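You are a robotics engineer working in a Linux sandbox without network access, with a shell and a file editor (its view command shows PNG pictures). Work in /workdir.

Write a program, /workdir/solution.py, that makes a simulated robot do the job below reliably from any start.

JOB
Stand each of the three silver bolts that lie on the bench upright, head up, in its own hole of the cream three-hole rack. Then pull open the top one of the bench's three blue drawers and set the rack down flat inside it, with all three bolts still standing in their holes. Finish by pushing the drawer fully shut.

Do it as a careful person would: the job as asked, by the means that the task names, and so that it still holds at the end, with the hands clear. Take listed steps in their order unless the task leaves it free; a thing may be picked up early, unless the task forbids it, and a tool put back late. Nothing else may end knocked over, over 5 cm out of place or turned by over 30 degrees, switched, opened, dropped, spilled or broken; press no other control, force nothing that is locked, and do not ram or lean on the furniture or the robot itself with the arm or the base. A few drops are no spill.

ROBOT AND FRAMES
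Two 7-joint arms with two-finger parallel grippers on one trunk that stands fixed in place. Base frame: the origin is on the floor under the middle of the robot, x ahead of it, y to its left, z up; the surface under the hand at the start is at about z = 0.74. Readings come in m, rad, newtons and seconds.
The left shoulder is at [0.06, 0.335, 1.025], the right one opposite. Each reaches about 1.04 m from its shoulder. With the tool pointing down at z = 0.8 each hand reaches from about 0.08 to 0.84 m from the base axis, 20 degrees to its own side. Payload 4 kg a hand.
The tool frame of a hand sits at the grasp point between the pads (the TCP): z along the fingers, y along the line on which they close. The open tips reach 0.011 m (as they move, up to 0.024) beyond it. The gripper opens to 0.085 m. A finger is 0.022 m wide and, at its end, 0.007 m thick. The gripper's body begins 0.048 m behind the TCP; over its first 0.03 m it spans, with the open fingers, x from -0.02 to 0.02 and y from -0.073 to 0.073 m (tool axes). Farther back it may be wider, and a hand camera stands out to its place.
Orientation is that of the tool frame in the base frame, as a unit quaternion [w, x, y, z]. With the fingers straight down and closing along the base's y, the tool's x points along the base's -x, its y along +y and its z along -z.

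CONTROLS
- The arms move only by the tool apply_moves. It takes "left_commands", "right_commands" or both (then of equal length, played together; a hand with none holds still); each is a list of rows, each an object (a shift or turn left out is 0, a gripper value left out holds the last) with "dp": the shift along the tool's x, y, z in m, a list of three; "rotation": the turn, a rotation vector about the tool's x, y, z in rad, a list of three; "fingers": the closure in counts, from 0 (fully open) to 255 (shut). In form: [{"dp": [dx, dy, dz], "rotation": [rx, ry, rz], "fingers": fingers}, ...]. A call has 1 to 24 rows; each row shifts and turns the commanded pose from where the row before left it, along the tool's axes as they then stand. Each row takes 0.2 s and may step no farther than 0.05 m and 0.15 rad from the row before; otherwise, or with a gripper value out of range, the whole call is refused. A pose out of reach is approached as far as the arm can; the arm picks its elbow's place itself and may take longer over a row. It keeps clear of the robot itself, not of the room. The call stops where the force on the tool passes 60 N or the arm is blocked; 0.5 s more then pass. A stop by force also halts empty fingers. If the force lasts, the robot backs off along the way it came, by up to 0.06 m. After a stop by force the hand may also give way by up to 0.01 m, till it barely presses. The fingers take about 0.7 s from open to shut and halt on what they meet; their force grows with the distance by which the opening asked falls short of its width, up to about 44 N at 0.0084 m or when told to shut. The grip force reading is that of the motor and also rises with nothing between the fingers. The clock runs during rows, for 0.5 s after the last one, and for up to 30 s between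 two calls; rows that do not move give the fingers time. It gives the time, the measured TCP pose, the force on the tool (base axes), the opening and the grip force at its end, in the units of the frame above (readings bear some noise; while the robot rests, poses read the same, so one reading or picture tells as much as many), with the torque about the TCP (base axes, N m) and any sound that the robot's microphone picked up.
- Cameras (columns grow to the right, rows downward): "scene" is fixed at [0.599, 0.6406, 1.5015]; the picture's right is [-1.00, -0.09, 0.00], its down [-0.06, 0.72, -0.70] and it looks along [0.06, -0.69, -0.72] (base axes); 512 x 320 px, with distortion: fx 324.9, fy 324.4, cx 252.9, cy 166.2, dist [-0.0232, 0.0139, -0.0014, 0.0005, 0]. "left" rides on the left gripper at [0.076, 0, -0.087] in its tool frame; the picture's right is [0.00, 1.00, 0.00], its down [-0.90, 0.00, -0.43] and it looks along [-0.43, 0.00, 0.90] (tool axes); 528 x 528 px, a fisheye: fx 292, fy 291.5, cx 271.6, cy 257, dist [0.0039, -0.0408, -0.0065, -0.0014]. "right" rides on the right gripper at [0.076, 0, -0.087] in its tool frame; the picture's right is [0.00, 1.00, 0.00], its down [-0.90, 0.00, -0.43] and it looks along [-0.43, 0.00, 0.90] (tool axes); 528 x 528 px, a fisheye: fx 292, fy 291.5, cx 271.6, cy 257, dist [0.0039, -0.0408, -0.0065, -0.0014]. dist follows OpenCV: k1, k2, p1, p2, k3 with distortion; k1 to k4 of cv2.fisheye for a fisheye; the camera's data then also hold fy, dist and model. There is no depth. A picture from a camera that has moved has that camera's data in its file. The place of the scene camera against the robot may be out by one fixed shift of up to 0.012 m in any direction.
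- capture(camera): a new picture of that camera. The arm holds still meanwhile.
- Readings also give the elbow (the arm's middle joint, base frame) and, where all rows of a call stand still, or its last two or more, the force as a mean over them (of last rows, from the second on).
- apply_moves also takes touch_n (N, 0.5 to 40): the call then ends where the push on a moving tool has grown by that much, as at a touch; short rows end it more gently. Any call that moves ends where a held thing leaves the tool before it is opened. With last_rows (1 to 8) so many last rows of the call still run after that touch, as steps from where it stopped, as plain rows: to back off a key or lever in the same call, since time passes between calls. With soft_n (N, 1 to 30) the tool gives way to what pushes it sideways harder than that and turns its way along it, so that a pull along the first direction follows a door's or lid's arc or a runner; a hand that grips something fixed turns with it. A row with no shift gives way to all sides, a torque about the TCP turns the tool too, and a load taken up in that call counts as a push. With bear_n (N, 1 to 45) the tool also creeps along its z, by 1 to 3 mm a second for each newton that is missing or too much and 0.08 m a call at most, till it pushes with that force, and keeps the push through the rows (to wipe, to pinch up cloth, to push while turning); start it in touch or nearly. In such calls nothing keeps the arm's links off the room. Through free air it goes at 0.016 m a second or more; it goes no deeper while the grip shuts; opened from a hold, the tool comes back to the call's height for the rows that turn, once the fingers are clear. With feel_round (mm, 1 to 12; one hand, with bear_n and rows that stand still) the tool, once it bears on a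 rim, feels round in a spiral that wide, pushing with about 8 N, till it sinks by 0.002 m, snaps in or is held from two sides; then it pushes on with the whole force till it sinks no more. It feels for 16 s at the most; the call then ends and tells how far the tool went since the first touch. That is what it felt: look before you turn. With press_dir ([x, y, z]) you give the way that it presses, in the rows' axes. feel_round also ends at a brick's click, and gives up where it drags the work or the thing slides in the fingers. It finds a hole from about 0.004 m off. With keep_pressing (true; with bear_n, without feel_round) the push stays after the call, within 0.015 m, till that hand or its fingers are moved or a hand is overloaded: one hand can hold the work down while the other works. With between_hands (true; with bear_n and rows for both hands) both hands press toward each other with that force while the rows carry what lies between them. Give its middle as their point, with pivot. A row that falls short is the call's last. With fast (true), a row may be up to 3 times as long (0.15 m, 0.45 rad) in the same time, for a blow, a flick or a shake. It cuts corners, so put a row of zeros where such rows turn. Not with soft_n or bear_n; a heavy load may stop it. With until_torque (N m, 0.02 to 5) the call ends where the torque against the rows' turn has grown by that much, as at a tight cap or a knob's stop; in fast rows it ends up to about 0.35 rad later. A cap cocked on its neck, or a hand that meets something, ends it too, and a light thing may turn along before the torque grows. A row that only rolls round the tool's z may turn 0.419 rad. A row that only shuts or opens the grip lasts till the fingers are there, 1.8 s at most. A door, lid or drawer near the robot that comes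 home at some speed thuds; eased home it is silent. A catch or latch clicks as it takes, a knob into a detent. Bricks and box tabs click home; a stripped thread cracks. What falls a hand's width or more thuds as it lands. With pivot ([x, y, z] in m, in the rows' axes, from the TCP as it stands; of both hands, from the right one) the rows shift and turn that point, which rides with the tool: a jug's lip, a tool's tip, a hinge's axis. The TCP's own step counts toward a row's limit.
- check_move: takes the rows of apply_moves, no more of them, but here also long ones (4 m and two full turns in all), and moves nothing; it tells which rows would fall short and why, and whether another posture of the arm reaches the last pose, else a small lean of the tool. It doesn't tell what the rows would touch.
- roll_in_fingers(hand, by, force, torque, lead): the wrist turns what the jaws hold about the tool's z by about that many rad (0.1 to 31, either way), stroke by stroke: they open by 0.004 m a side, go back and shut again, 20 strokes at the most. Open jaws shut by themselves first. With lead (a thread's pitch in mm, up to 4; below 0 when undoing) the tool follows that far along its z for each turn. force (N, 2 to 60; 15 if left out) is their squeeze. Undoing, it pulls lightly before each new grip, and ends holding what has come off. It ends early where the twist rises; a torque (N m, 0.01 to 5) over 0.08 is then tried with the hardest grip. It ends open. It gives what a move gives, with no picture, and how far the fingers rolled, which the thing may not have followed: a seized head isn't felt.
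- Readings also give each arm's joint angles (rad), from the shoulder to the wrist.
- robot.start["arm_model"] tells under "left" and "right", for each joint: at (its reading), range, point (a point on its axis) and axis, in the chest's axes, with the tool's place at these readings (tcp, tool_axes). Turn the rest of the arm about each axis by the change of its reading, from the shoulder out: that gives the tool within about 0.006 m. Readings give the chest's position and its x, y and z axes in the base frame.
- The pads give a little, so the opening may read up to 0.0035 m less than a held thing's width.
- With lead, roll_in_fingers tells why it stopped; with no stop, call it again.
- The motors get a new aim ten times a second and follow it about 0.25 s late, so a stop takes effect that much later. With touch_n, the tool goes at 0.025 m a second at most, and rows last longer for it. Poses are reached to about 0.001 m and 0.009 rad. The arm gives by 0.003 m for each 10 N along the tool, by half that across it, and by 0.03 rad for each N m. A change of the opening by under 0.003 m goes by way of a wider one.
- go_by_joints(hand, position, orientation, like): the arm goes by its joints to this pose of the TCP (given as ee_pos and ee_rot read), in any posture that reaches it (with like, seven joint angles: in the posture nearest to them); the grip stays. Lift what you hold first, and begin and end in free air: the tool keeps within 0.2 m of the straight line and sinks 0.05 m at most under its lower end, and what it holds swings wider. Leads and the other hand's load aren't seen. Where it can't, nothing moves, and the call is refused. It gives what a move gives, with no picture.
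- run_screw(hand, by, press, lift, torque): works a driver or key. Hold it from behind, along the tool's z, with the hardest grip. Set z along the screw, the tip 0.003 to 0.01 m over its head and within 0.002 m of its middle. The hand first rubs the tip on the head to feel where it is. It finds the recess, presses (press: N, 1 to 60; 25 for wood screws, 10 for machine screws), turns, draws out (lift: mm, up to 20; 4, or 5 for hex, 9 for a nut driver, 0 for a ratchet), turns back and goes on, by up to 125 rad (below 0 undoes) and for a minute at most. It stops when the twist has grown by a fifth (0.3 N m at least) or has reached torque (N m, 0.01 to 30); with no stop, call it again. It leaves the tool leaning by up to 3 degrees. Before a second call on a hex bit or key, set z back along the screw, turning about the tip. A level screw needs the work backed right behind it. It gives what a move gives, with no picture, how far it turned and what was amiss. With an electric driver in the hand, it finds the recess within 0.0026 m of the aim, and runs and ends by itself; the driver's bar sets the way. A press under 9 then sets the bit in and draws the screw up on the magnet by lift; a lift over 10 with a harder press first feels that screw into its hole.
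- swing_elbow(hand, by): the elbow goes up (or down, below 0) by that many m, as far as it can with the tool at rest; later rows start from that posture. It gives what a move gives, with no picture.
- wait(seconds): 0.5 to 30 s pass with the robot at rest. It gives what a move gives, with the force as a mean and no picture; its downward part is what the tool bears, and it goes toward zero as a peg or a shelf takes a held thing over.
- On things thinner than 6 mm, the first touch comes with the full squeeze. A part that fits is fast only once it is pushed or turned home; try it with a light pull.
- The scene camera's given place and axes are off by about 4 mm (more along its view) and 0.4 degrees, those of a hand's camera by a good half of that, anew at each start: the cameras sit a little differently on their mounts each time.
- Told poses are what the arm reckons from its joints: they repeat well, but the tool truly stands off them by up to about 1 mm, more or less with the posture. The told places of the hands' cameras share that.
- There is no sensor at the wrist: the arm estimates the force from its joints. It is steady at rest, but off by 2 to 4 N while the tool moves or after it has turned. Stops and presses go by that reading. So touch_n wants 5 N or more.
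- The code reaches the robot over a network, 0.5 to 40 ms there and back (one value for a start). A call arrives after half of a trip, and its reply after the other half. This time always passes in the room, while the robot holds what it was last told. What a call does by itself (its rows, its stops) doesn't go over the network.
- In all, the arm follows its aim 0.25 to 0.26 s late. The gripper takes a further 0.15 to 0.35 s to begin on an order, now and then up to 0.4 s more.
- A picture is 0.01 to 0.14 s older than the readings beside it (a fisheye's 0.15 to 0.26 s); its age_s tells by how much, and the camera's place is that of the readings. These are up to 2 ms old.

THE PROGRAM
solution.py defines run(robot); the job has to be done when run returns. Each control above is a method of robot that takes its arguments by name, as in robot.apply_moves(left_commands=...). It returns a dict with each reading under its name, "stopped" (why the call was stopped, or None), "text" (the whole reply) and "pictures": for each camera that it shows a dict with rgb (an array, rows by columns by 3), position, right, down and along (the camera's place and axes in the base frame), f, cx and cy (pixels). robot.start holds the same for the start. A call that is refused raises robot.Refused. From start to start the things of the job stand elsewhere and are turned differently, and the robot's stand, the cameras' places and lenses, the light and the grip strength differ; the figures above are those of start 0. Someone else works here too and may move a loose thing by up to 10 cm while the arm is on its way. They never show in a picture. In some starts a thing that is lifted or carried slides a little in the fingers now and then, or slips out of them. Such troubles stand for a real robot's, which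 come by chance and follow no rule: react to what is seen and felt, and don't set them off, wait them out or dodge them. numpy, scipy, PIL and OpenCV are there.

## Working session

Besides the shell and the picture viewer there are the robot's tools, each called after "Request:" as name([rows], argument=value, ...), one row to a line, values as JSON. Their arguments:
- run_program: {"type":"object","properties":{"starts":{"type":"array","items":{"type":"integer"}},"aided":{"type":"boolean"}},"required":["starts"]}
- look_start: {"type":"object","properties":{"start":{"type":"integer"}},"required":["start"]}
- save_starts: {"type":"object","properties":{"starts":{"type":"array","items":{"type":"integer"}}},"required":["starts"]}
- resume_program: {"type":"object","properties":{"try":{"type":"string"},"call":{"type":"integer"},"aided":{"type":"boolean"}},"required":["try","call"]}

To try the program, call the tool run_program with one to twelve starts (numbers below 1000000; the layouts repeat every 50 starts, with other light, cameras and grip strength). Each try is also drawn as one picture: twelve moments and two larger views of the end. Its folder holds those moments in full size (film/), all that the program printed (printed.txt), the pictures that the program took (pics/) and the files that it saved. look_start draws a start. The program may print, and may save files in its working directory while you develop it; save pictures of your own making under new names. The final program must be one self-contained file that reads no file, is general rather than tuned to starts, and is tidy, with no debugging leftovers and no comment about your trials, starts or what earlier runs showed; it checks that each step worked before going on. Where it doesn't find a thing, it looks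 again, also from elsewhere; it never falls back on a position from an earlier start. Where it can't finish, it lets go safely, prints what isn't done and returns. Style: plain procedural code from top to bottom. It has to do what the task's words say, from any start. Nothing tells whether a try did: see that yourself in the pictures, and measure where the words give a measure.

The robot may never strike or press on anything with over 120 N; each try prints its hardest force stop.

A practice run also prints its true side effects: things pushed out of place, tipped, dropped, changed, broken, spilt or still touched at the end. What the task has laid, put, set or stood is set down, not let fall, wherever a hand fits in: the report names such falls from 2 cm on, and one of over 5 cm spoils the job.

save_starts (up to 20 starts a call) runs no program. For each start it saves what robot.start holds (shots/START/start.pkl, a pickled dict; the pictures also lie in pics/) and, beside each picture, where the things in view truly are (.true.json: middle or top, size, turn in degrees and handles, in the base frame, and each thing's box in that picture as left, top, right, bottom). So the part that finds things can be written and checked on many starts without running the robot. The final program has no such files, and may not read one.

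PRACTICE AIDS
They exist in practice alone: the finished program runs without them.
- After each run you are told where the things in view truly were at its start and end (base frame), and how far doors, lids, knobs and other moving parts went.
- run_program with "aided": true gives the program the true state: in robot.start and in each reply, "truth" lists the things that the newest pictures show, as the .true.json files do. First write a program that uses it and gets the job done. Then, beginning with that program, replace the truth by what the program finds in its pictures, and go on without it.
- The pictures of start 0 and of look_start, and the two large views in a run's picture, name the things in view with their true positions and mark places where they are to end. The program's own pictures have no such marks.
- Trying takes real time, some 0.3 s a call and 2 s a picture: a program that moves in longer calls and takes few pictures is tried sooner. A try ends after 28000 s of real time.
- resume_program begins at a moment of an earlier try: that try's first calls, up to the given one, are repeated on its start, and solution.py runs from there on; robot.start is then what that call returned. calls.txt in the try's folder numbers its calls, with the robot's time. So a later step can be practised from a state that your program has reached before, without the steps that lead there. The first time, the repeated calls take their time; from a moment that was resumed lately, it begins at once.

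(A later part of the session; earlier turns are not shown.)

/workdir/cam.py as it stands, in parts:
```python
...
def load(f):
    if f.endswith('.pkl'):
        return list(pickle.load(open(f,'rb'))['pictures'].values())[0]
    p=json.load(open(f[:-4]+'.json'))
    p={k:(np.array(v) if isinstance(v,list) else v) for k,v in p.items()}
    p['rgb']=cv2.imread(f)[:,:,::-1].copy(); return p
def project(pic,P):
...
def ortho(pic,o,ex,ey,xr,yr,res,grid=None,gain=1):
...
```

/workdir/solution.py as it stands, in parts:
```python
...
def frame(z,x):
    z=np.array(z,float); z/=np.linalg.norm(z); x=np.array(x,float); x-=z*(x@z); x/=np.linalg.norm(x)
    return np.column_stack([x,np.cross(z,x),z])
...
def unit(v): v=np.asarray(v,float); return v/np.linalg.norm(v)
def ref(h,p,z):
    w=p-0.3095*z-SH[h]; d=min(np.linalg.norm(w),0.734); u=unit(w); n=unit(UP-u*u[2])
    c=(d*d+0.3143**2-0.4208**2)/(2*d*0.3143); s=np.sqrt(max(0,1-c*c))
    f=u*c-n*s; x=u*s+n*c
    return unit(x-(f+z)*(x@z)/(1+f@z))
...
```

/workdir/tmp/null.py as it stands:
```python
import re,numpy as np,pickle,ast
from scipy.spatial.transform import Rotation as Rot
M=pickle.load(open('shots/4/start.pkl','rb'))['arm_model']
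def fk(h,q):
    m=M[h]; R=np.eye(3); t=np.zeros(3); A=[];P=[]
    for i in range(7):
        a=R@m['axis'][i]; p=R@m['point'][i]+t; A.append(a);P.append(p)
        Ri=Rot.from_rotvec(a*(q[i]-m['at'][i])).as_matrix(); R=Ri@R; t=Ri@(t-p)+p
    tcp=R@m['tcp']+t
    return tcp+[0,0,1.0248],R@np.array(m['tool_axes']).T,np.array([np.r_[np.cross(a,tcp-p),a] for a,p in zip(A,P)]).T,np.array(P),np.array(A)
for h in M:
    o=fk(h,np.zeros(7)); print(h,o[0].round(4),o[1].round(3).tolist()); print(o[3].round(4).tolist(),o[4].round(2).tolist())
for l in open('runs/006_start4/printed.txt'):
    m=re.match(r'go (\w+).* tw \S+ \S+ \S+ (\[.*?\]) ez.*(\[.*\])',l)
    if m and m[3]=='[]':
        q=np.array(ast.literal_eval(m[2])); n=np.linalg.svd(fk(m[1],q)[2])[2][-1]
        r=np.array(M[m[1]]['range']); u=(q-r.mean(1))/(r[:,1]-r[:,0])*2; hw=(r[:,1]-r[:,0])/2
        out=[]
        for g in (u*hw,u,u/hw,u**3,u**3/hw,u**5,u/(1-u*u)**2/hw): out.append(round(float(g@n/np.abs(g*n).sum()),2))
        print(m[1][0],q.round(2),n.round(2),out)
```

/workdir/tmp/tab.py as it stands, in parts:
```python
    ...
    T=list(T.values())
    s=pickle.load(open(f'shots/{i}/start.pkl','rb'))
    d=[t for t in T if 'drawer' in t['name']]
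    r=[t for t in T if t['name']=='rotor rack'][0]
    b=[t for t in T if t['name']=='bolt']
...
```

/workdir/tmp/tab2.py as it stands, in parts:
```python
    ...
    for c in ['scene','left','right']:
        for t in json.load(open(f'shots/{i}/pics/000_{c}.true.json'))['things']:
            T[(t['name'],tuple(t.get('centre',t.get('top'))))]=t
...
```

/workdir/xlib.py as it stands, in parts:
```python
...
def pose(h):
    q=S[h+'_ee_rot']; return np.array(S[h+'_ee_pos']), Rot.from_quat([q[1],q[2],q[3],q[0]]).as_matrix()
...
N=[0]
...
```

View /workdir/tmp/m.png

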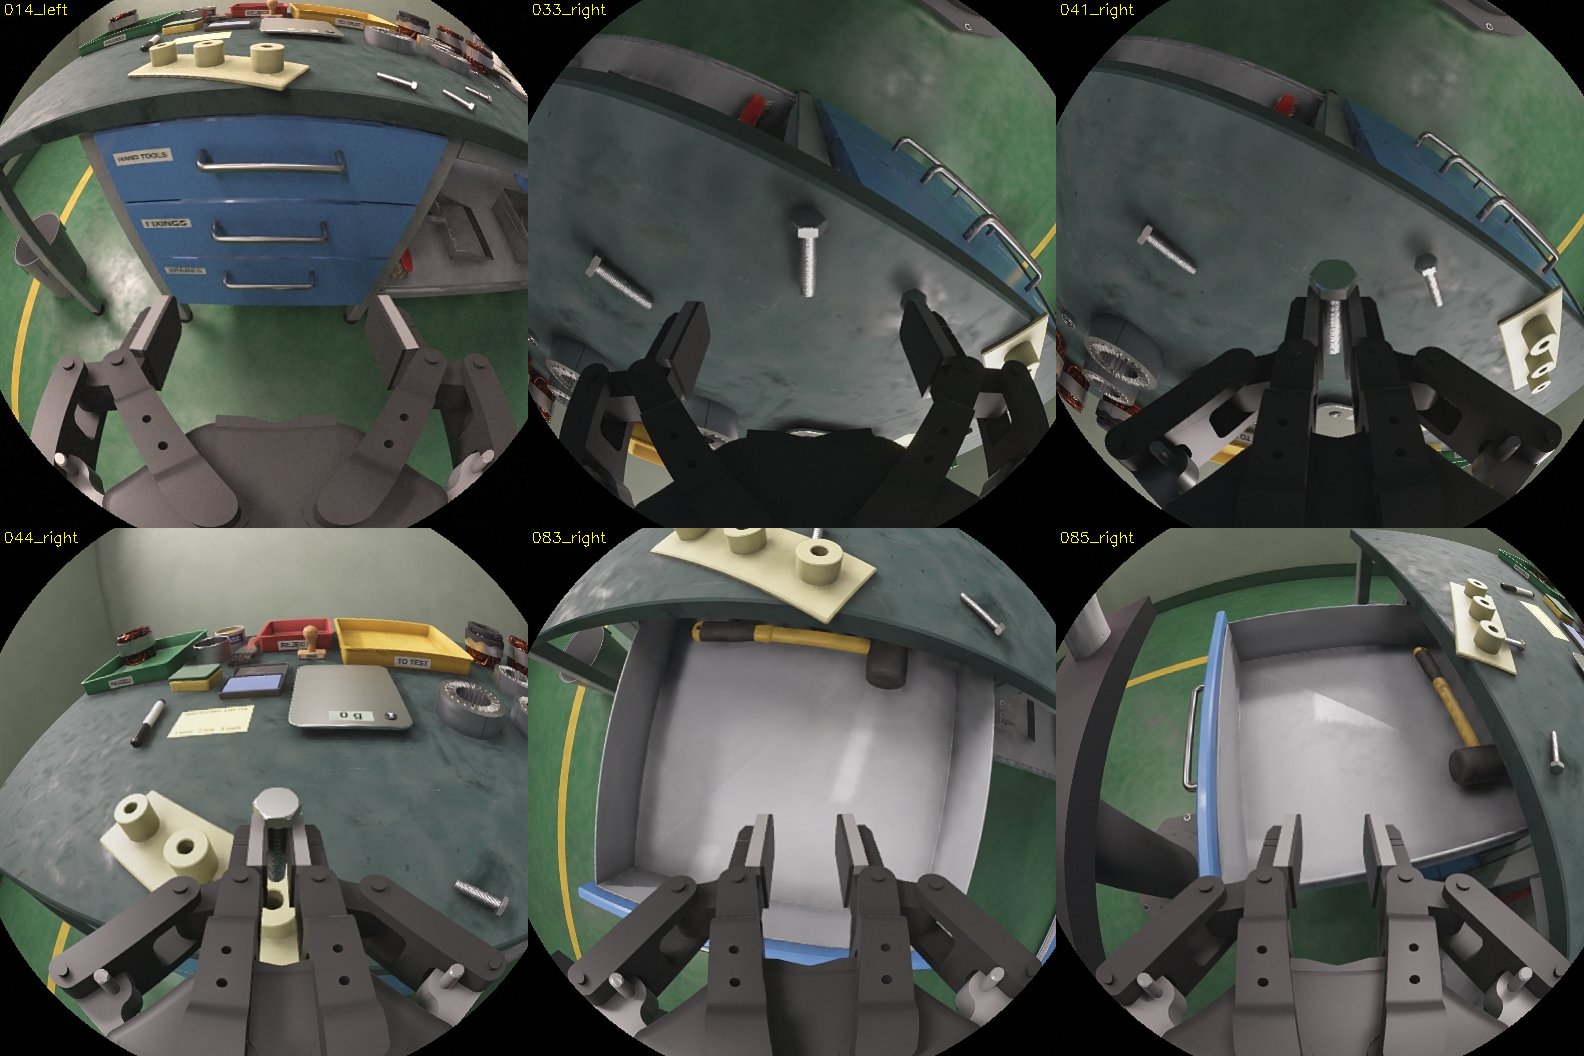

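```bash
cd /workdir; cat > tmp/null2.py <<'E'
import re,numpy as np,pickle,ast
from scipy.spatial.transform import Rotation as Rot
src=open('tmp/null.py').read().split('for h in M')[0]; exec(src)
s=open('runs/006_start4/solution.py').read().split('def run')[0]; exec(s)
st=pickle.load(open('shots/4/start.pkl','rb'))
last={h:np.array(st[h+'_joint angles']) for h in M}; segs=[]
for l in open('runs/006_start4/printed.txt'):
    m=re.match(r'go (\w+).* tw \S+ (\S+) (\S+) (\[.*?\]) ez.*?(\[.*\])',l)
    if m:
        h=m[1]; q=np.array(ast.literal_eval(m[4]))
        if m[5]=='[]' and last[h] is not None: segs.append((h,last[h],q,float(m[2]),float(m[3])))
        last[h]=q
    elif l.startswith('move'): last[l.split()[1]]=None
for h,q0,q1,t0,t1 in segs:
    p0,R0=fk(h,q0)[:2]; p1,R1=fk(h,q1)[:2]; q=q0.copy()
    for t in np.linspace(0,1,80):
        p=p0+(p1-p0)*t; z=unit(R0[:,2]*(1-t)+R1[:,2]*t); R=frame(z,Rot.from_rotvec(z*(t0+(t1-t0)*t)).apply(ref(h,p,z)))
        for k in range(2):
            a,B,J=fk(h,q)[:3]; e=np.r_[p-a,Rot.from_matrix(R@B.T).as_rotvec()]
            q+=J.T@np.linalg.solve(J@J.T+1e-5*np.eye(6),e)
    print(h[0],q0.round(2),q1.round(2),(q-q1).round(2))
E
python3 tmp/null2.py
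```

```text
l [-0.29  0.46 -0.81  1.45  0.33  1.38  2.61] [ 0.01  0.95 -0.48  0.86  0.42  1.23  1.92] [ 0.   -0.    0.    0.   -0.   -0.   -0.01]
l [ 0.01  0.95 -0.48  0.86  0.42  1.23  1.92] [ 0.22  0.69  0.01  1.41 -0.    0.7  -0.  ] [ 0. -0.  0.  0. -0.  0.  0.]
l [ 0.22  0.69  0.01  1.41 -0.    0.7  -0.  ] [ 0.2   0.77 -0.01  2.15  0.   -0.65  0.01] [ 0.   -0.    0.01  0.    0.    0.   -0.01]
l [ 0.2   0.77 -0.01  2.15  0.   -0.65  0.01] [ 0.42  0.86  0.54  0.89 -0.44  1.31 -1.36] [-0.   -0.   -0.01 -0.    0.01 -0.    0.  ]
l [ 0.42  0.86  0.54  0.89 -0.44  1.31 -1.36] [ 0.31  0.7   0.08  1.79 -0.54  0.04 -0.57] [-0.   -0.   -0.   -0.    0.06 -0.   -0.06]
l [ 0.31  0.7   0.08  1.79 -0.54  0.04 -0.57] [ 1.18  1.18 -0.08  2.46 -1.05 -1.32 -0.45] [ 0.01 -0.    0.01  0.    0.    0.01 -0.01]
r [ 0.56  1.26 -0.5   0.02  0.49  1.74  2.31] [ 0.57  1.13 -0.29  0.5   0.28  1.18 -0.07] [-0.01  0.   -0.04 -0.    0.04  0.   -0.01]
r [ 0.57  1.13 -0.29  0.5   0.28  1.18 -0.07] [ 0.73  0.92  0.18  1.61  0.38 -0.28 -0.45] [-0.03 -0.   -0.05 -0.   -0.09  0.01  0.11]
r [ 0.64  1.28  0.    0.04 -0.    1.48 -1.2 ] [ 0.66  0.98 -0.01  1.16  0.04  0.4  -1.09] [-0.    0.   -0.01 -0.    0.02  0.   -0.02]
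r [ 0.66  0.98 -0.01  1.16  0.04  0.4  -1.09] [ 0.42  0.87  0.48  1.1  -0.5   1.07 -2.56] [-0.01 -0.   -0.02 -0.    0.02 -0.01 -0.  ]
l [ 0.9   1.2  -0.37  2.53 -1.05 -1.57 -0.29] [ 0.18  0.9  -0.68  2.07 -0.97 -1.05 -0.89] [-0.    0.   -0.01 -0.   -0.   -0.    0.  ]
l [-0.13  1.17 -1.2   1.76 -1.93 -1.15  0.1 ] [ 0.08  1.17 -0.89  2.12 -1.16 -1.05 -0.74] [-0.03  0.04 -0.06 -0.    0.   -0.06  0.02]
l [-0.47  1.18 -1.79  1.97 -2.02 -1.6   0.01] [-1.34  1.26 -2.18  1.79 -2.06 -2.05  1.96] [ 0.21  0.2  -0.29  0.01  0.07 -0.34 -0.23]
r [ 0.9   1.46  2.31  2.2  -1.57  2.05  1.2 ] [ 1.56  1.59  1.99  1.67 -1.66  1.57  0.26] [-0.1   0.18  0.26 -0.   -0.19  0.26 -0.06]
r [ 1.56  1.59  1.99  1.67 -1.66  1.57  0.26] [ 0.69  1.22  1.38  2.18 -1.65  2.05  2.8 ] [ 0.03  0.34  0.33  0.   -0.18  0.45 -0.11]
```

```bash
cd /workdir; cat > tmp/ba.py <<'E'
import sys; sys.path.insert(0,'.')
from cam import *; from mont import mont
from scipy.spatial.transform import Rotation as Rot
from scipy.optimize import least_squares
UP=np.array([0,0,1.])
def rz(a): return Rot.from_rotvec(UP*a).as_matrix()
def remount(pic,m):
    A=np.array([pic['right'],pic['down'],pic['along']]).T; B=A@Rot.from_rotvec(m[3:6]).as_matrix()
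    d=dict(pic,position=pic['position']+A@m[:3],right=B[:,0],down=B[:,1],along=B[:,2])
    if len(m)>6: d.update(f=pic['f']*(1+m[6]),fy=pic['fy']*(1+m[6]),cx=pic['cx']+m[7]*300,cy=pic['cy']+m[8]*300)
    return d
def rack_edges(pic,c,yaw):
    R=rz(yaw); eye=R.T@(pic['position']-c); P=[];N=[];K=[]
    for n,half,other in(([1,0,0],.125,.045),([-1,0,0],.125,.045),([0,1,0],.045,.125),([0,-1,0],.045,.125)):
        n=np.array(n,float); t=np.cross(UP,n); near=eye@n>half
        for s in np.arange(-other+.006,other-.004,.006): P.append(n*half+t*s+UP*(0.0005 if near else .0075)); N.append(n); K.append(int(near))
    for x in(-.085,0,.085):
        for a in np.arange(0,6.28,.26):
            n=np.array([np.cos(a),np.sin(a),0]); P.append(np.array([x,0,.04])+n*.0075); N.append(-n); K.append(2)
    return np.array(P),np.array(N),np.array(K)
def seek(pic,img,P,N,reach):
    uv=project(pic,P); t=project(pic,P+np.cross(UP,N)*1e-4)-uv; n=t[:,::-1]*[1,-1]; n/=np.linalg.norm(n,axis=1)[:,None]
    n*=np.sign(((project(pic,P+N*1e-4)-uv)*n).sum(1))[:,None]
    s=np.arange(-reach-1,reach+1.01,.25); xy=(uv[:,None]+s[None,:,None]*n[:,None]).astype(np.float32)
    v=cv2.remap(img,xy[...,0],xy[...,1],cv2.INTER_CUBIC,borderMode=cv2.BORDER_REPLICATE); g=v[:,:-8]-v[:,8:]; i=g.argmax(1)
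    return uv+s[i+4][:,None]*n,n,(g.max(1)>25)&(i>0)&(i<g.shape[1]-1)
def bundle(pics,c0,yaw0,nm=6,show=False):
    x=np.r_[c0,yaw0,np.zeros(3),np.zeros(nm)]
    for reach in(10,5,3):
        obs=[]
        for p in pics:
            q=remount(p,x[7:]); P,N,K=rack_edges(q,x[:3],x[3]); R=rz(x[3])
            f,n,ok=seek(q,cv2.GaussianBlur(p['rgb'][...,0].astype(np.float32),(0,0),.7),P@R.T+x[:3],N@R.T,reach); obs.append((P[ok],N[ok],K[ok],f[ok],n[ok]))
        def res(x):
            return np.concatenate([((project(remount(p,x[7:]),(P+N*x[4:7][K][:,None])@rz(x[3]).T+x[:3])-f)*n).sum(1) for p,(P,N,K,f,n) in zip(pics,obs)]+[x[7:]/0.01])
        r=least_squares(res,x,loss='cauchy',f_scale=reach/5,x_scale=0.001); x=r.x
    print('rack err mm',((x[:3]-c0)*1000).round(2),'yaw',np.degrees(x[3]-yaw0).round(2),'bias',(x[4:7]*1000).round(2),'mount',(x[7:]*1000).round(2),'med res',np.median(np.abs(r.fun)).round(2))
    return x[7:]
if __name__=='__main__':
    R='runs/006_start4/pics/'
    out={}
    for h,ids in(('left',[2,5,7,9,12]),('right',[18,20,23,25,28])):
        pics=[load(R+'%03d_%s.png'%(i,h)) for i in ids]
        for nm in(9,6): out[h]=bundle(pics,np.array([.756,.1827,.74]),np.radians(64.2),nm)
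    pickle.dump(out,open('tmp/mount4.pkl','wb'))
E
python3 tmp/ba.py; cat runs/006_start4/pics/002_left.json; echo; cat shots/4/pics/000_right.json
```

```text
rack err mm [-1.64  1.32  3.59] yaw 0.3 bias [-0.11 -1.13  0.07] mount [  0.82   3.32  -7.97  17.32  15.18  -5.66  -0.27  14.92 -13.65] med res 0.44
rack err mm [-1.67  1.32  3.65] yaw 0.42 bias [-0.1  -1.06  0.06] mount [ 0.66  3.44 -8.13  3.31  0.91 -9.66] med res 0.45
rack err mm [-0.52  0.38 -2.85] yaw -0.55 bias [ 0.01 -1.13  0.06] mount [-2.83 -1.19  0.32 -6.6   0.96 11.47  1.48  0.06  5.21] med res 0.41
rack err mm [-0.51  0.44 -2.83] yaw -0.51 bias [ 0.01 -1.11  0.05] mount [-2.89 -1.26  0.64 -1.5   1.22 10.51] med res 0.4
{"position": [0.6737, 0.148, 0.9953], "right": [-0.7276, 0.6694, -0.1497], "down": [0.528, 0.6858, 0.5009], "along": [0.438, 0.2855, -0.8524], "f": 292.0, "cx": 271.6, "cy": 257.0, "fy": 291.5, "dist": [0.0039, -0.0408, -0.0065, -0.0014], "model": "fisheye", "age_s": 0.249}
{"position": [0.4407, -0.166, 1.1142], "right": [0.0021, 1.0, 0.0005], "down": [0.9035, -0.0021, 0.4287], "along": [0.4287, -0.0005, -0.9035], "f": 292.0, "cx": 271.6, "cy": 257.0, "fy": 291.5, "dist": [0.0039, -0.0408, -0.0065, -0.0014], "model": "fisheye", "age_s": 0.175}
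```

```bash
cd /workdir; python3 - <<'E'
from cam import *; from mont import mont
R='runs/006_start4/pics/'
a=ortho(load(R+'014_left.png'),[0.647+0.038,0.1,0.],[0,-1,0],[0,0,-1],(-0.3,0.3),(-0.78,-0.2),0.00115,0.05)
b=ortho(load('shots/26/pics/000_scene.png'),[0,0,0.74],[0,1,0],[1,0,0],(-0.55,0.55),(-0.3,0.3),0.0021,0.1,2)
b2=ortho(load('shots/26/pics/000_scene.png'),[0.15,0,0.],[0,1,0],[0,0,-1],(-0.55,0.55),(-0.9,-0.45),0.0021,0.1,2)
c=ortho(load(R+'083_right.png'),[0.647-.3516,0.1,0.567],[0,-1,0],[-1,0,0],(-0.3,0.3),(-0.52,0.06),0.00115,0.05)
d=ortho(load(R+'085_right.png'),[0.647-.3516,0.1+0.222,0.],[1,0,0],[0,0,-1],(-0.05,0.5),(-0.8,-0.5),0.00106,0.05)
e=ortho(load(R+'085_right.png'),[0.647-.3516,0.1,0.702],[1,0,0],[0,-1,0],(-0.05,0.5),(-0.3,0.),0.00106,0.05)
f=ortho(load(R+'002_left.png'),[0.647,0.1,0.74],[1,0,0],[0,-1,0],(-0.05,0.2),(-0.1,0.05),0.0005,0.01)
cv2.imwrite('tmp/m.png',np.vstack([np.hstack([cv2.resize(i,(520,h)) for i in r]) for r,h in(((a,np.vstack([b,b2]),c),504),((d,e,f),290))]))
E
```

```text
(no output)
```

View /workdir/tmp/m.png

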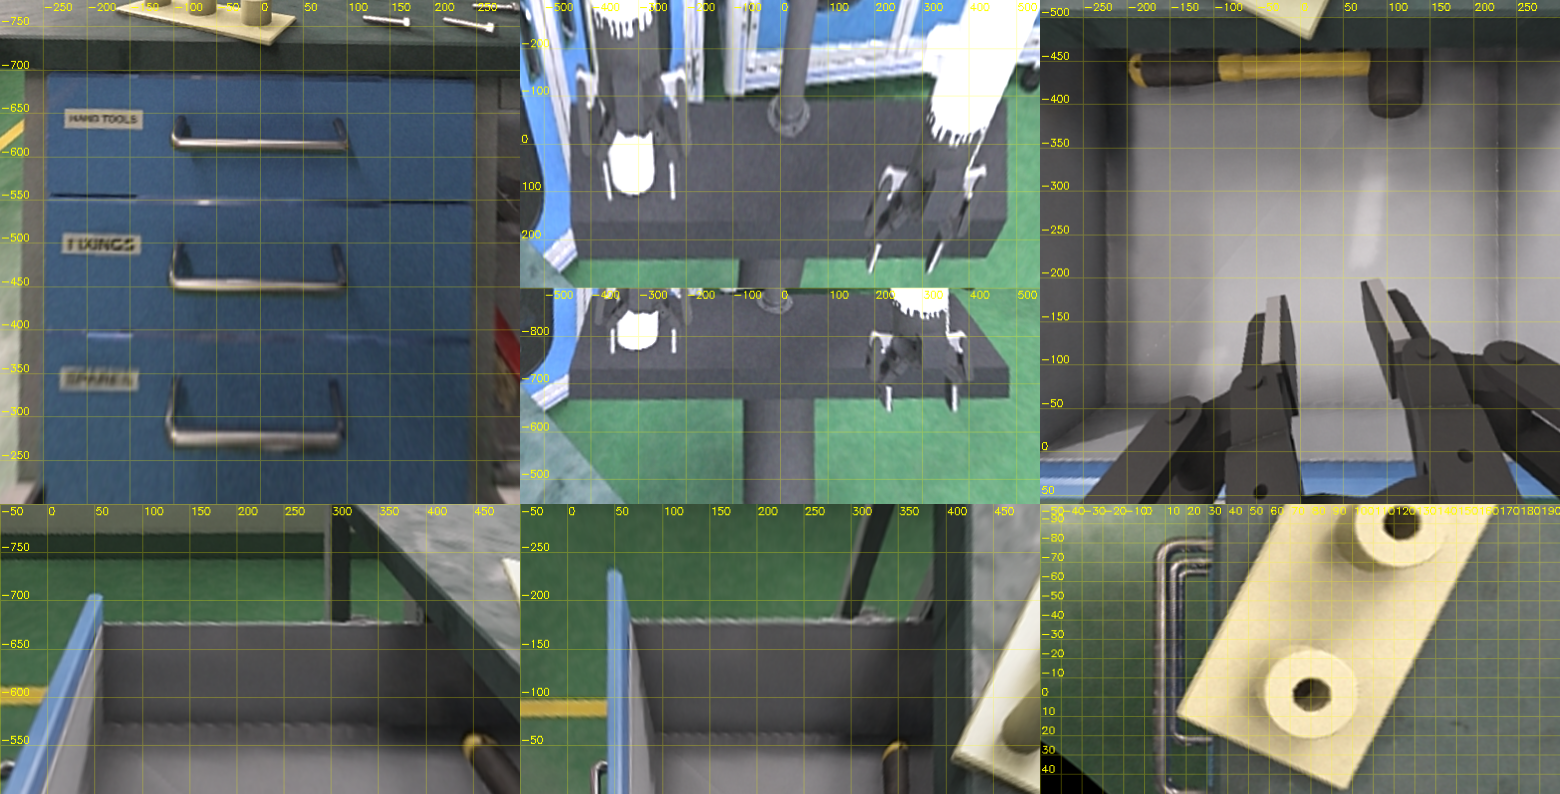

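```bash
cd /workdir; mkdir -p src; cat > src/a_head.py <<'E'
"""Stand three bolts in the rack, put the rack in the top drawer and shut the drawer.

A hand's pose is the vector (x, y, z, heading, pitch, lean). With pitch and lean at zero the
fingers point down and the hand's camera faces the heading; pitch swings the fingers toward the
heading and lean swings them sideways. A thing's place is the vector (x, y, z, yaw).
"""
import itertools
from types import SimpleNamespace

import cv2
import numpy as np
from scipy.optimize import least_squares
from scipy.spatial.transform import Rotation

HANDS = ("left", "right")
UP = np.array([0.0, 0.0, 1.0])

# The bench, measured from the middle of the shut top drawer's handle: x into the bench, y along it.
BENCH_Z, BENCH_EDGE, BENCH_STRIP = 0.74, 0.03, 0.30
FRONT_X, FRONT_BACK, FRONT_HALF, FRONT_TOP = 0.04, 0.058, 0.243, 0.697
HANDLE_Z, HANDLE_HALF, HANDLE_WIDTH = 0.645, 0.08, 0.012
DRAWER_FLOOR, DRAWER_HALF, DRAWER_WALL, DRAWER_PULL = 0.567, 0.222, 0.675, 0.29

# The rack, from the middle of its foot with x along its length, and a bolt, with x toward its head.
PLATE = np.array([0.125, 0.045, 0.008])
HOLES_X, HOLE_RADIUS, BOSS_RADIUS, BOSS_TOP = (-0.085, 0.0, 0.085), 0.0075, 0.019, 0.04
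BOLT_HALF, BOLT_NECK, BOLT_AXIS_Z, SHANK_WIDTH = 0.029, 0.021, 0.0085, 0.010


# ---------------------------------------------------------------- geometry

def unit(v):
    return v / np.linalg.norm(v, axis=-1, keepdims=True)


def wrap(angle, period=2 * np.pi):
    return (angle + period / 2) % period - period / 2


def bearing(v):
    return np.arctan2(v[1], v[0])


def turn(rotvec):
    return cv2.Rodrigues(np.asarray(rotvec, float))[0]


def turn_between(first, second):
    """The rotation vector, in the first frame's axes, that takes it to the second."""
    return Rotation.from_matrix(first.T @ second).as_rotvec()


def to_base(place, points):
    return np.asarray(points, float) @ turn(UP * place[3]).T + place[:3]


def to_local(place, points):
    return (np.asarray(points, float) - place[:3]) @ turn(UP * place[3])


def axes_of(pose):
    return turn(UP * pose[3]) @ turn([0, -pose[4], 0]) @ turn([np.pi + pose[5], 0, 0])


def pose_of(point, axes):
    return np.r_[point, bearing(axes[:, 0]), np.arcsin(np.clip(axes[2, 0], -1, 1)),
                 np.arctan2(-axes[2, 1], -axes[2, 2])]


def shifted(pose, by):
    return np.r_[pose[:3] + by, pose[3:]]


def backed(pose, distance):
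    return shifted(pose, -distance * axes_of(pose)[:, 2])


def grid(xs, ys, z):
    """Points of a level plane, indexed [x, y]."""
    return np.stack(np.broadcast_arrays(np.asarray(xs)[:, None], np.asarray(ys)[None, :], z), -1)


def span(half, step):
    return np.arange(-round(half / step), round(half / step) + 1) * step
E
cat > tmp/coarse.py <<'E'
exec(open('src/a_head.py').read())
import sys,pickle,json,time; sys.path.insert(0,'.')
from cam import project
def sample(pic,img,P):
    uv=project(pic,P).astype(np.float32)
    return cv2.remap(img.astype(np.float32),uv[...,0],uv[...,1],cv2.INTER_LINEAR)
def truth(i):
    T={}
    for c in ['scene','left','right']:
        for t in json.load(open(f'shots/{i}/pics/000_{c}.true.json'))['things']: T[t['name']]=t
    d=T['top bench drawer'];r=T['rotor rack']
    return np.r_[r['centre'][:2],.74,np.radians(r['yaw']+90)],np.r_[d['handles'][0][:2],0,bearing(-np.array(d['axis']))]
if __name__=='__main__':
  for i in range(0,40,2):
    s=pickle.load(open(f'shots/{i}/start.pkl','rb')); rack,dr=truth(i); o=[]
    for c,p in s['pictures'].items():
        a=np.median(sample(p,p['rgb'],to_base(rack,grid(span(.11,.01),span(.035,.01),.008))).reshape(-1,3),0).astype(int)
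        b=np.median(sample(p,p['rgb'],to_base(dr,np.stack([grid([.04],span(.2,.01),z)[0] for z in(.6,.45,.3)]))).reshape(-1,3),0).astype(int)
        e=np.median(sample(p,p['rgb'],to_base(dr,grid(.15+span(.1,.01),-.3+span(.15,.01),.74))).reshape(-1,3),0).astype(int)
        o.append(f"{c[0]} {a} {b} {e} {-to_local(dr,p['position'])[0]:.2f}")
    print(i,' | '.join(o))
E
python3 tmp/coarse.py
```

```text
0 s [190 183 150] [ 63  83 107] [78 91 90] 0.53 | r [243 235 213] [101 135 148] [123 129 125] 0.02 | l [137 117  70] [ 81 105 124] [109 111 101] 0.27
2 s [202 199 161] [54 75 86] [76 91 89] 0.10 | r [180 190 183] [ 78 118 141] [109 126 125] 0.07 | l [156 150 121] [ 70 105 138] [101 119 115] 0.29
4 s [165 158 123] [78 86 84] [61 71 69] -0.49 | r [220 212 191] [54 79 99] [ 90 103 100] 0.21 | l [221 203 161] [54 76 98] [87 96 91] 0.23
6 s [217 209 174] [53 75 99] [ 89 103 101] 0.44 | r [68 66 67] [146 156 157] [144 154 155] -0.14 | l [85 79 76] [ 78 108 141] [133 148 143] 0.32
8 s [167 167 140] [73 86 87] [64 77 77] -0.71 | r [44 46 42] [ 73 105 125] [115 124 122] 0.06 | l [199 193 165] [ 55  81 105] [83 96 94] 0.36
10 s [147 147 121] [37 57 80] [55 67 68] 1.10 | r [248 241 220] [ 85 103 103] [103 114 111] -0.02 | l [54 53 50] [ 66  97 130] [ 89 104 104] 0.28
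12 s [207 201 165] [58 86 83] [79 94 92] 0.00 | r [158 150 127] [111 120 118] [111 119 116] -0.03 | l [119 115  80] [ 65  96 125] [ 88 103 101] 0.26
14 s [197 189 152] [54 71 86] [80 91 87] 0.99 | r [243 235 218] [ 81 113 125] [127 134 127] 0.04 | l [133 125  90] [ 70  99 122] [113 127 121] 0.35
16 s [197 191 155] [85 96 94] [75 86 84] -0.68 | r [71 69 69] [ 74 103 114] [110 122 121] 0.03 | l [34 34 33] [ 53  80 101] [79 93 91] 0.32
18 s [183 168 124] [50 68 83] [73 80 73] 0.67 | r [241 221 182] [ 79 105 119] [118 119 108] 0.20 | l [201 187 143] [62 79 88] [76 83 73] 0.06
20 s [197 191 157] [52 72 99] [75 88 89] 0.54 | r [230 219 199] [ 83 111 130] [113 121 119] 0.04 | l [159 154 120] [ 63  94 124] [ 97 112 112] 0.30
22 s [214 207 170] [ 99 113 108] [79 94 90] -0.36 | r [134 133  99] [ 81 114 133] [121 135 133] 0.05 | l [142 140 105] [ 61  94 127] [ 93 112 111] 0.32
24 s [160 166 142] [39 61 86] [58 74 78] 0.54 | r [214 209 189] [106 117 117] [ 98 109 110] -0.28 | l [174 177 149] [ 58  89 125] [0 0 0] 0.43
26 s [184 184 155] [ 86 100 103] [68 82 85] -0.56 | r [197 194 168] [ 76 110 128] [114 127 129] 0.02 | l [119 116  87] [ 53  79 111] [79 93 95] 0.27
28 s [184 173 155] [49 68 91] [74 81 82] 0.65 | r [154 159 141] [39 63 94] [33 36 37] 0.26 | l [193 200 178] [ 77  98 106] [46 49 54] -0.12
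30 s [209 193 149] [58 76 98] [75 83 78] 0.57 | r [201 197 169] [ 70  92 103] [83 97 95] -0.02 | l [206 199 165] [ 67  98 125] [0 0 0] 0.47
32 s [189 184 150] [51 72 96] [70 83 83] 0.59 | r [202 190 167] [ 79 109 121] [102 110 108] 0.01 | l [157 155 119] [ 60  92 124] [ 87 103 106] 0.31
34 s [180 171 145] [88 96 99] [82 90 92] -0.55 | r [136 131 105] [ 67 101 123] [ 89 102 106] 0.08 | l [186 184 166] [ 78 114 155] [ 91 109 113] 0.42
36 s [159 151 118] [46 63 80] [58 68 65] 0.44 | r [253 253 229] [ 89 127 147] [118 131 126] 0.07 | l [56 55 50] [ 73 102 128] [ 96 108 105] 0.35
38 s [184 176 142] [55 76 98] [72 83 83] 0.49 | r [230 199 171] [66 84 97] [104 101  97] 0.08 | l [34 32 32] [ 66  90 121] [100 109 108] 0.42
```

```bash
cd /workdir; cat > src/b_hand.py <<'E'


# ---------------------------------------------------------------- the hand's shape

def tip_reach(opening):
    """How far the finger tips reach beyond the TCP; they swing on an arc."""
    return np.sqrt(0.057 ** 2 - (opening / 2 - 0.0065) ** 2) - 0.033


def hand_balls(opening):
    """Balls (x, y, z, radius) in the tool frame that fill the fingers, the hand and the wrist."""
    half, tip = opening / 2, tip_reach(opening)
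    balls = [(0, 0, z, 0.042) for z in (-0.13, -0.165)] + [(0, 0, z, 0.048) for z in (-0.21, -0.26, -0.31)]
    balls += [(0, 0, -0.068, 0.02), (0.082, 0, -0.102, 0.022), (0.055, 0, -0.12, 0.012)]
    for side in (-1, 1):
        for x in (-1, 1):
            balls += [(0.008 * x, side * (half + 0.0035), tip - 0.0035, 0.0035),
                      (0.005 * x, side * (half + 0.007), tip - 0.013, 0.007),
                      (0.005 * x, side * (half + 0.007), tip - 0.028, 0.007),
                      (0.009 * x, side * (half + 0.008), tip - 0.046, 0.008),
                      (0.007 * x, side * (half + 0.026), tip - 0.05, 0.009)]
        balls += [(0, side * (half / 2 + 0.038), -0.05, 0.014), (0, side * 0.057, -0.078, 0.016),
                  (0, side * 0.025, -0.075, 0.021), (-0.04, side * 0.008, -0.1, 0.018),
                  (-0.04, side * 0.008, -0.112, 0.018), (0.058, side * 0.03, -0.156, 0.02)]
    return np.array(balls)
E
cat > src/c_cam.py <<'E'


# ---------------------------------------------------------------- pictures

def project(view, points):
    """The pixels (column, row) at which a view shows points of the base frame."""
    x, y, z = np.moveaxis((np.asarray(points) - view.eye) @ view.axes, -1, 0)
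    k = view.dist
    if view.fisheye:
        radius = np.hypot(x, y) + 1e-12
        angle = np.arctan2(radius, z)
        square = np.minimum(angle, 1.2) ** 2
        scale = angle * (1 + square * (k[0] + square * (k[1] + square * (k[2] + square * k[3])))) / radius
        u, v = x * scale, y * scale
    else:
        x, y = (np.where(z > 0.01, c / np.maximum(z, 0.01), 9) for c in (x, y))
        square = x * x + y * y
        scale = 1 + np.polyval([k[4], k[1], k[0], 0], np.minimum(square, 2))
        u = x * scale + 2 * k[2] * x * y + k[3] * (square + 2 * x * x)
        v = y * scale + 2 * k[3] * x * y + k[2] * (square + 2 * y * y)
    return np.stack([u, v], -1) * view.focal + view.centre


def pixels(image, uv):
    """An image's values at a table of pixel positions; zero outside it."""
    return cv2.remap(np.asarray(image, np.float32), np.clip(uv, -9, 9999).astype(np.float32), None, cv2.INTER_LINEAR)


def sample(view, image, points):
    return pixels(image, project(view, points))


def remounted(view, mount):
    """The view with its camera's told place corrected by a shift and a turn in the camera's axes."""
    return SimpleNamespace(**{**vars(view), "eye": view.told_eye + view.told_axes @ mount[:3],
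                              "axes": view.told_axes @ turn(mount[3:])})


def make_view(w, camera, picture):
    """A picture with its camera's data and a mask of the pixels that show the room."""
    view = SimpleNamespace(
        camera=camera, rgb=picture["rgb"].astype(np.float32), told_eye=np.array(picture["position"]),
        told_axes=np.array([picture["right"], picture["down"], picture["along"]]).T,
        focal=np.array([picture["f"], picture.get("fy", picture["f"])]),
        centre=np.array([picture["cx"], picture["cy"]]),
        dist=np.array(picture.get("dist", np.zeros(5))), fisheye=picture.get("model") == "fisheye")
    view = remounted(view, w.mount[camera])
    rows, columns = np.indices(view.rgb.shape[:2])
    view.clear = np.ones(rows.shape, np.float32)
    if camera in HANDS:
        view.clear[np.hypot(columns - view.centre[0], rows - view.centre[1]) > view.focal[0]] = 0
        view.pose = hand_pose(w, camera)
        balls = hand_balls(w.now[camera + "_opening"])
        balls = balls[balls[:, 2] > -0.09]
        middles = balls[:, :3] @ axes_of(view.pose).T + view.pose[:3]
        sizes = view.focal[0] * (balls[:, 3] + 0.004) / np.linalg.norm(middles - view.eye, axis=1)
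        for (u, v), size in zip(project(view, middles), sizes):
            cv2.circle(view.clear, (int(u), int(v)), int(size), 0, -1)
    return view


def ramp(value, low, high):
    return np.clip((value - low) / (high - low), 0, 1)


def creaminess(view):
    r, g, b = np.moveaxis(cv2.GaussianBlur(view.rgb, (0, 0), 0.8) + 1, -1, 0)
    return (ramp(r, 100, 135) * ramp((np.minimum(r, g) - b) / r, 0.015, 0.06) * ramp(b / r, 0.45, 0.58)
            * ramp(r / g, 0.86, 0.93))


def blueness(view):
    r, g, b = np.moveaxis(cv2.GaussianBlur(view.rgb, (0, 0), 0.8) + 4, -1, 0)
    return ramp((b - r) / (b + r), 0.08, 0.18) * ramp((b - g) / (b + g), 0.02, 0.08)
E
cat > tmp/coarse.py <<'E'
for f in ('a_head','b_hand','c_cam'): exec(open(f'src/{f}.py').read())
import sys,pickle,json,time
def hand_pose(w,hand):
    return pose_of(w.now[hand+"_ee_pos"],Rotation.from_quat(np.roll(w.now[hand+"_ee_rot"],-1)).as_matrix())
def truth(i):
    T={}
    for c in ['scene','left','right']:
        for t in json.load(open(f'shots/{i}/pics/000_{c}.true.json'))['things']: T[t['name']]=t
    d=T['top bench drawer'];r=T['rotor rack']
    return np.r_[r['centre'][:2],.74,np.radians(r['yaw']+90)],np.r_[d['handles'][0][:2],0,bearing(-np.array(d['axis']))]
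def patch(half,step,yaw):
    local=to_local(np.r_[0,0,0,yaw],grid(span(half,step),span(half,step),0)); return local[...,0],local[...,1]
def mean_under(image,clear,shape,least=0.6):
    kernel=(shape/shape.sum()).astype(np.float32)
    return cv2.filter2D(image*clear,-1,kernel,borderType=cv2.BORDER_CONSTANT)/np.maximum(cv2.filter2D(clear,-1,kernel,borderType=cv2.BORDER_CONSTANT),least)
def spot_rack(view,around,half):
    step=0.005; points=grid(around[0]+span(half,step),around[1]+span(half,step),around[2]+0.012)
    cream,clear=sample(view,creaminess(view),points),sample(view,view.clear,points)
    best=(0,None)
    for yaw in np.arange(0,np.pi,np.pi/45):
        x,y=np.abs(patch(0.17,step,yaw)); out=np.maximum(x-PLATE[0],y-PLATE[1])
        score=mean_under(cream,clear,out<0)-mean_under(cream,clear,(out>0)&(out<0.025),0.3)
        at=np.unravel_index(score.argmax(),score.shape)
        if score[at]>best[0]: best=(score[at],np.r_[points[at][:2],around[2],yaw])
    return best
def spot_drawer(views,rack):
    step=0.01; xs,ys=rack[0]+span(0.85,step),rack[1]+span(0.85,step); floor=grid(xs,ys,0)
    maps=[]
    for view in views:
        blue=blueness(view)*view.clear
        level=[sample(view,blue,grid(xs,ys,z)) for z in (0.735,0.675,0.6,0.5,0.4,0.3)]
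        maps.append((np.mean(level[1:],0)*(0.4+0.6*level[1])*(1-level[0]),np.mean(level[1:],0)))
    best=(0,None)
    for yaw in np.arange(0,2*np.pi,np.pi/60):
        x,y=np.abs(patch(0.31,step,yaw)); line=ramp(x,step,0); total=0
        inward=turn(UP*yaw)[:,0]
        for view,(face,blue) in zip(views,maps):
            one=np.ones_like(face)
            score=mean_under(face,one,line*(y<FRONT_HALF))-0.5*mean_under(blue,one,line*(y>FRONT_HALF)*(y<0.3))
            total=total+np.maximum(score,0)*ramp((floor-view.eye)@inward,0.02,0.15)
        behind=(rack[:3]-floor)@turn(UP*yaw)
        total=total*(behind[...,0]>0)*(behind[...,0]<0.4)*(np.abs(behind[...,1])<0.55)*(floor@inward>0.25)
        at=np.unravel_index(total.argmax(),total.shape)
        if total[at]>best[0]: best=(total[at],np.r_[floor[at]-FRONT_X*inward,yaw])
    return best
if __name__=='__main__':
  for i in range(40):
    s=pickle.load(open(f'shots/{i}/start.pkl','rb')); rack,dr=truth(i); o=[]
    w=SimpleNamespace(now=s,mount={c:np.zeros(6) for c in s['pictures']}); t=time.time()
    V=[make_view(w,c,p) for c,p in s['pictures'].items()]
    for v in V:
        sc,pl=spot_rack(v,[0.6,0,.74],1.0)
        o.append('%s %.2f %4d %3d'%(v.camera[0],sc,1000*np.linalg.norm(pl[:2]-rack[:2]),np.degrees(wrap(pl[3]-rack[3],np.pi))))
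    sc,pl=spot_drawer(V,rack)
    print(i,' | '.join(o),'D %.2f'%sc,(to_local(dr,pl[:3])[:2]*1000).round(),np.degrees(wrap(pl[3]-dr[3])).round(),round(time.time()-t,1))
E
python3 tmp/coarse.py
```

```text
0 s 0.86   18  -1 | r 0.64 1037 -13 | l 0.54  168 -13 D 1.52 [ 7. 12.] 0.0 11.0
1 s 0.85   14  -1 | r 0.47   26  -1 | l 0.90    7  -1 D 2.43 [-1.  4.] 0.0 11.5
2 s 0.89   13   0 | r 0.39   28   0 | l 0.79  928  75 D 1.15 [-11.  11.] -3.0 11.5
3 s 0.79    2   1 | r 0.60  506 -34 | l 0.93    8   1 D 0.80 [-9. -4.] 0.0 11.5
4 s 0.92   19   0 | r 0.71   11   0 | l 0.84    9   0 D 1.67 [-1.  3.] 0.0 11.0
5 s 0.79   13   1 | r 0.69  761   1 | l 0.67   14   1 D 1.65 [ 7. -1.] 0.0 11.2
6 s 0.85   16   2 | r 0.79  443   9 | l 0.70  900 -77 D 1.58 [-0. 13.] -3.0 12.1
7 s 0.90    1   0 | r 0.82   15   0 | l 0.44  786   4 D 1.23 [-4. -1.] 0.0 11.1
8 s 0.83    5   0 | r 0.48  808 -36 | l 0.70    6   3 D 0.99 [ -7. -15.] 3.0 10.1
9 s 0.80  570   8 | r 0.13  253 -68 | l 0.72   17  -4 D 0.79 [ -0. -11.] 3.0 10.7
10 s 0.59   13   3 | r 0.75    5   0 | l 0.67  861 -72 D 1.79 [-12. -10.] 0.0 10.2
11 s 0.76   25   3 | r 0.54   18  -4 | l 0.69 1722  67 D 1.68 [-25.   0.] -3.0 11.1
12 s 0.91    6   2 | r 0.72 1057  13 | l 0.76   19  -9 D 0.86 [ 2. -2.] 0.0 9.9
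13 s 0.84    4   0 | r 0.73  748   0 | l 0.72   21   0 D 1.66 [-0. -0.] 0.0 11.0
14 s 0.78   10  -1 | r 0.74  874 -13 | l 0.60   30  10 D 1.67 [ 0. -5.] 0.0 12.1
15 s 0.86   10   0 | r 0.65   16   2 | l 0.60  507  83 D 1.42 [-10.  -0.] 0.0 12.6
16 s 0.80    9  -2 | r 0.50 1140 -58 | l 0.46  636 -90 D 0.80 [  7. -13.] 3.0 10.0
17 s 0.84    5   1 | r 0.67    6   1 | l 0.59   51 -11 D 1.72 [-3. -9.] 0.0 10.8
18 s 0.70    7   2 | r 0.63  502 -37 | l 0.84    2   2 D 1.41 [-10. -10.] 0.0 11.5
19 s 0.87   22   0 | r 0.61   14   0 | l 0.61  865  76 D 0.84 [-2.  3.] 0.0 11.2
20 s 0.85    2  -2 | r 0.81   10   2 | l 0.83    5   2 D 1.82 [-1. -4.] 0.0 11.9
21 s 0.83   10   0 | r 0.85   12   0 | l 0.68 1328 -15 D 0.92 [ 4. -0.] 0.0 11.4
22 s 0.90    9   1 | r 0.48  785 -74 | l 0.70   18   5 D 0.85 [ 2. -9.] 3.0 11.6
23 s 0.90   22   0 | r 0.21   92 -89 | l 0.33  585 -21 D 1.55 [11. 17.] 0.0 11.4
24 s 0.88    9   2 | r 0.80   18   2 | l 0.75   27   2 D 1.78 [-1. 10.] -3.0 11.5
25 s 0.90   13  -1 | r 0.62  479 -65 | l 0.75  900 -61 D 1.60 [-13. -10.] 0.0 11.2
26 s 0.93   16  -1 | r 0.58    9  -1 | l 0.58   32 -33 D 0.92 [  4. -19.] 3.0 10.8
27 s 0.75   19   1 | r 0.66  755  58 | l 0.60  886  62 D 1.73 [-5. 18.] -3.0 10.7
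28 s 0.49   31   1 | r 0.62   50   1 | l 0.78   12   1 D 1.49 [ -7. -16.] 3.0 10.2
29 s 0.88   10   0 | r 0.72  326  35 | l 0.65   15  11 D 1.67 [-5. -3.] 0.0 10.6
30 s 0.83   12   0 | r 0.86    3   0 | l 0.63   13   0 D 1.68 [-14.  -5.] 0.0 10.7
31 s 0.77    9   1 | r 0.48   11   4 | l 0.80   11   1 D 1.05 [-2. -1.] 0.0 10.9
32 s 0.79    8   2 | r 0.65    7  -2 | l 0.67   29 -18 D 1.75 [-2.  5.] -3.0 11.2
33 s 0.81    9  -2 | r 0.67   10   2 | l 0.70   20   5 D 1.73 [ 2. -4.] 0.0 11.3
34 s 0.71   14  -1 | r 0.42   14  -1 | l 0.74   20  -1 D 1.06 [ -7. -15.] 3.0 10.3
35 s 0.87   12   0 | r 0.74    5   3 | l 0.60  907   0 D 1.75 [ 0. -1.] 0.0 10.3
36 s 0.88   21   0 | r 0.61 1300 -88 | l 0.62  914   0 D 1.65 [8. 4.] 0.0 10.8
37 s 0.70   18   0 | r 0.46   18   0 | l 0.73    7   0 D 1.19 [-4. -9.] 0.0 10.6
38 s 0.88    6   0 | r 0.54    9   3 | l 0.59 1092   3 D 1.61 [ 0. -1.] 0.0 10.6
39 s 0.86   10  -1 | r 0.36   36  18 | l 0.78   10  -1 D 0.89 [-7.  3.] 0.0 10.8
```

```bash
cd /workdir; cat > tmp/fing.py <<'E'
exec(open('tmp/coarse.py').read().split("if __name__")[0])
VV=[]
for i in range(40):
    s=pickle.load(open(f'shots/{i}/start.pkl','rb')); w=SimpleNamespace(now=s,mount={c:np.zeros(6) for c in s['pictures']})
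    for h in HANDS:
        v=make_view(w,h,s['pictures'][h]); v.opening=s[h+'_opening']; VV.append(v)
if __name__=='__main__':
    for v in VV[:24:2]+VV[1:6:2]:
        A=axes_of(v.pose); print(v.camera,(A.T@(v.eye-v.pose[:3])).round(4),(A.T@v.axes[:,2]).round(3),(A.T@v.axes[:,0]).round(3),v.focal,v.centre,v.dist,v.rgb.shape)
    print(set((tuple(v.focal),v.rgb.shape,tuple((axes_of(v.pose).T@(v.eye-v.pose[:3])).round(2)+0)) for v in VV))
    ims=[]
    for v in (VV[8],VV[3]):
        im=cv2.resize(np.clip((v.rgb[270:,:,::-1]/255)**.6*290,0,255).astype(np.uint8),None,fx=2.5,fy=2.5,interpolation=cv2.INTER_CUBIC)
        cs=cv2.findContours(cv2.resize(v.clear[270:],None,fx=2.5,fy=2.5).astype(np.uint8),cv2.RETR_LIST,1)[0]; cv2.drawContours(im,cs,-1,(255,0,0),1)
        for sy in(-1,1):
            for x,y,z in itertools.product((-.011,.011),(0,.007),(0.011,-0.0265)):
                u=project(v,axes_of(v.pose)@[x,sy*(v.opening/2+y),z]+v.pose[:3]); cv2.circle(im,(int((u[0]+.5)*2.5),int((u[1]-269.5)*2.5)),2,(0,0,255),-1)
        ims.append(im[:560])
    cv2.imwrite('tmp/m.png',np.vstack(ims))
E
python3 tmp/fing.py | sed 's/np.float64//g'
```

```text
left [ 0.0766 -0.0005 -0.0872] [-0.432  0.001  0.902] [ 0.002  1.    -0.   ] [292.  291.5] [271.6 257. ] [ 0.0039 -0.0408 -0.0065 -0.0014] (528, 528, 3)
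left [ 0.0752  0.0008 -0.0872] [-0.43   0.001  0.903] [ 0.001  1.    -0.001] [292.  291.5] [271.6 257. ] [ 0.0039 -0.0408 -0.0065 -0.0014] (528, 528, 3)
left [ 0.0763 -0.0011 -0.0868] [-0.431 -0.     0.902] [0. 1. 0.] [292.  291.5] [271.6 257. ] [ 0.0039 -0.0408 -0.0065 -0.0014] (528, 528, 3)
left [ 0.0768 -0.0003 -0.0873] [-0.43  -0.     0.903] [0. 1. 0.] [292.  291.5] [271.6 257. ] [ 0.0039 -0.0408 -0.0065 -0.0014] (528, 528, 3)
left [ 0.0767  0.0003 -0.0874] [-0.429  0.     0.903] [ 0.  1. -0.] [292.  291.5] [271.6 257. ] [ 0.0039 -0.0408 -0.0065 -0.0014] (528, 528, 3)
left [ 0.0747 -0.0003 -0.0872] [-0.431  0.     0.902] [-0.  1. -0.] [292.  291.5] [271.6 257. ] [ 0.0039 -0.0408 -0.0065 -0.0014] (528, 528, 3)
left [ 0.0764 -0.0011 -0.0873] [-0.43  -0.     0.903] [0.001 1.    0.   ] [292.  291.5] [271.6 257. ] [ 0.0039 -0.0408 -0.0065 -0.0014] (528, 528, 3)
left [ 0.076   0.0001 -0.086 ] [-0.429 -0.     0.903] [0.001 1.    0.   ] [292.  291.5] [271.6 257. ] [ 0.0039 -0.0408 -0.0065 -0.0014] (528, 528, 3)
left [ 0.0763  0.0005 -0.0874] [-0.428  0.     0.904] [ 0.001  1.    -0.   ] [292.  291.5] [271.6 257. ] [ 0.0039 -0.0408 -0.0065 -0.0014] (528, 528, 3)
left [ 0.0757 -0.0009 -0.0873] [-0.431 -0.001  0.902] [0.    1.    0.001] [292.  291.5] [271.6 257. ] [ 0.0039 -0.0408 -0.0065 -0.0014] (528, 528, 3)
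left [ 0.0753  0.0008 -0.0873] [-0.431  0.     0.902] [-0.002  1.    -0.001] [292.  291.5] [271.6 257. ] [ 0.0039 -0.0408 -0.0065 -0.0014] (528, 528, 3)
left [ 0.0761 -0.0006 -0.0875] [-0.43   0.002  0.903] [-0.     1.    -0.002] [292.  291.5] [271.6 257. ] [ 0.0039 -0.0408 -0.0065 -0.0014] (528, 528, 3)
right [ 0.0765 -0.0003 -0.087 ] [-0.43   0.001  0.903] [ 0.     1.    -0.001] [292.  291.5] [271.6 257. ] [ 0.0039 -0.0408 -0.0065 -0.0014] (528, 528, 3)
right [ 0.0754  0.0008 -0.0869] [-0.428  0.001  0.904] [ 0.     1.    -0.001] [292.  291.5] [271.6 257. ] [ 0.0039 -0.0408 -0.0065 -0.0014] (528, 528, 3)
right [ 0.0753 -0.0009 -0.0869] [-0.43   0.001  0.903] [ 0.001  1.    -0.   ] [292.  291.5] [271.6 257. ] [ 0.0039 -0.0408 -0.0065 -0.0014] (528, 528, 3)
{(((292.0), (291.5)), (528, 528, 3), ((0.07), (0.0), (-0.09))), (((292.0), (291.5)), (528, 528, 3), ((0.08), (0.0), (-0.09)))}
```

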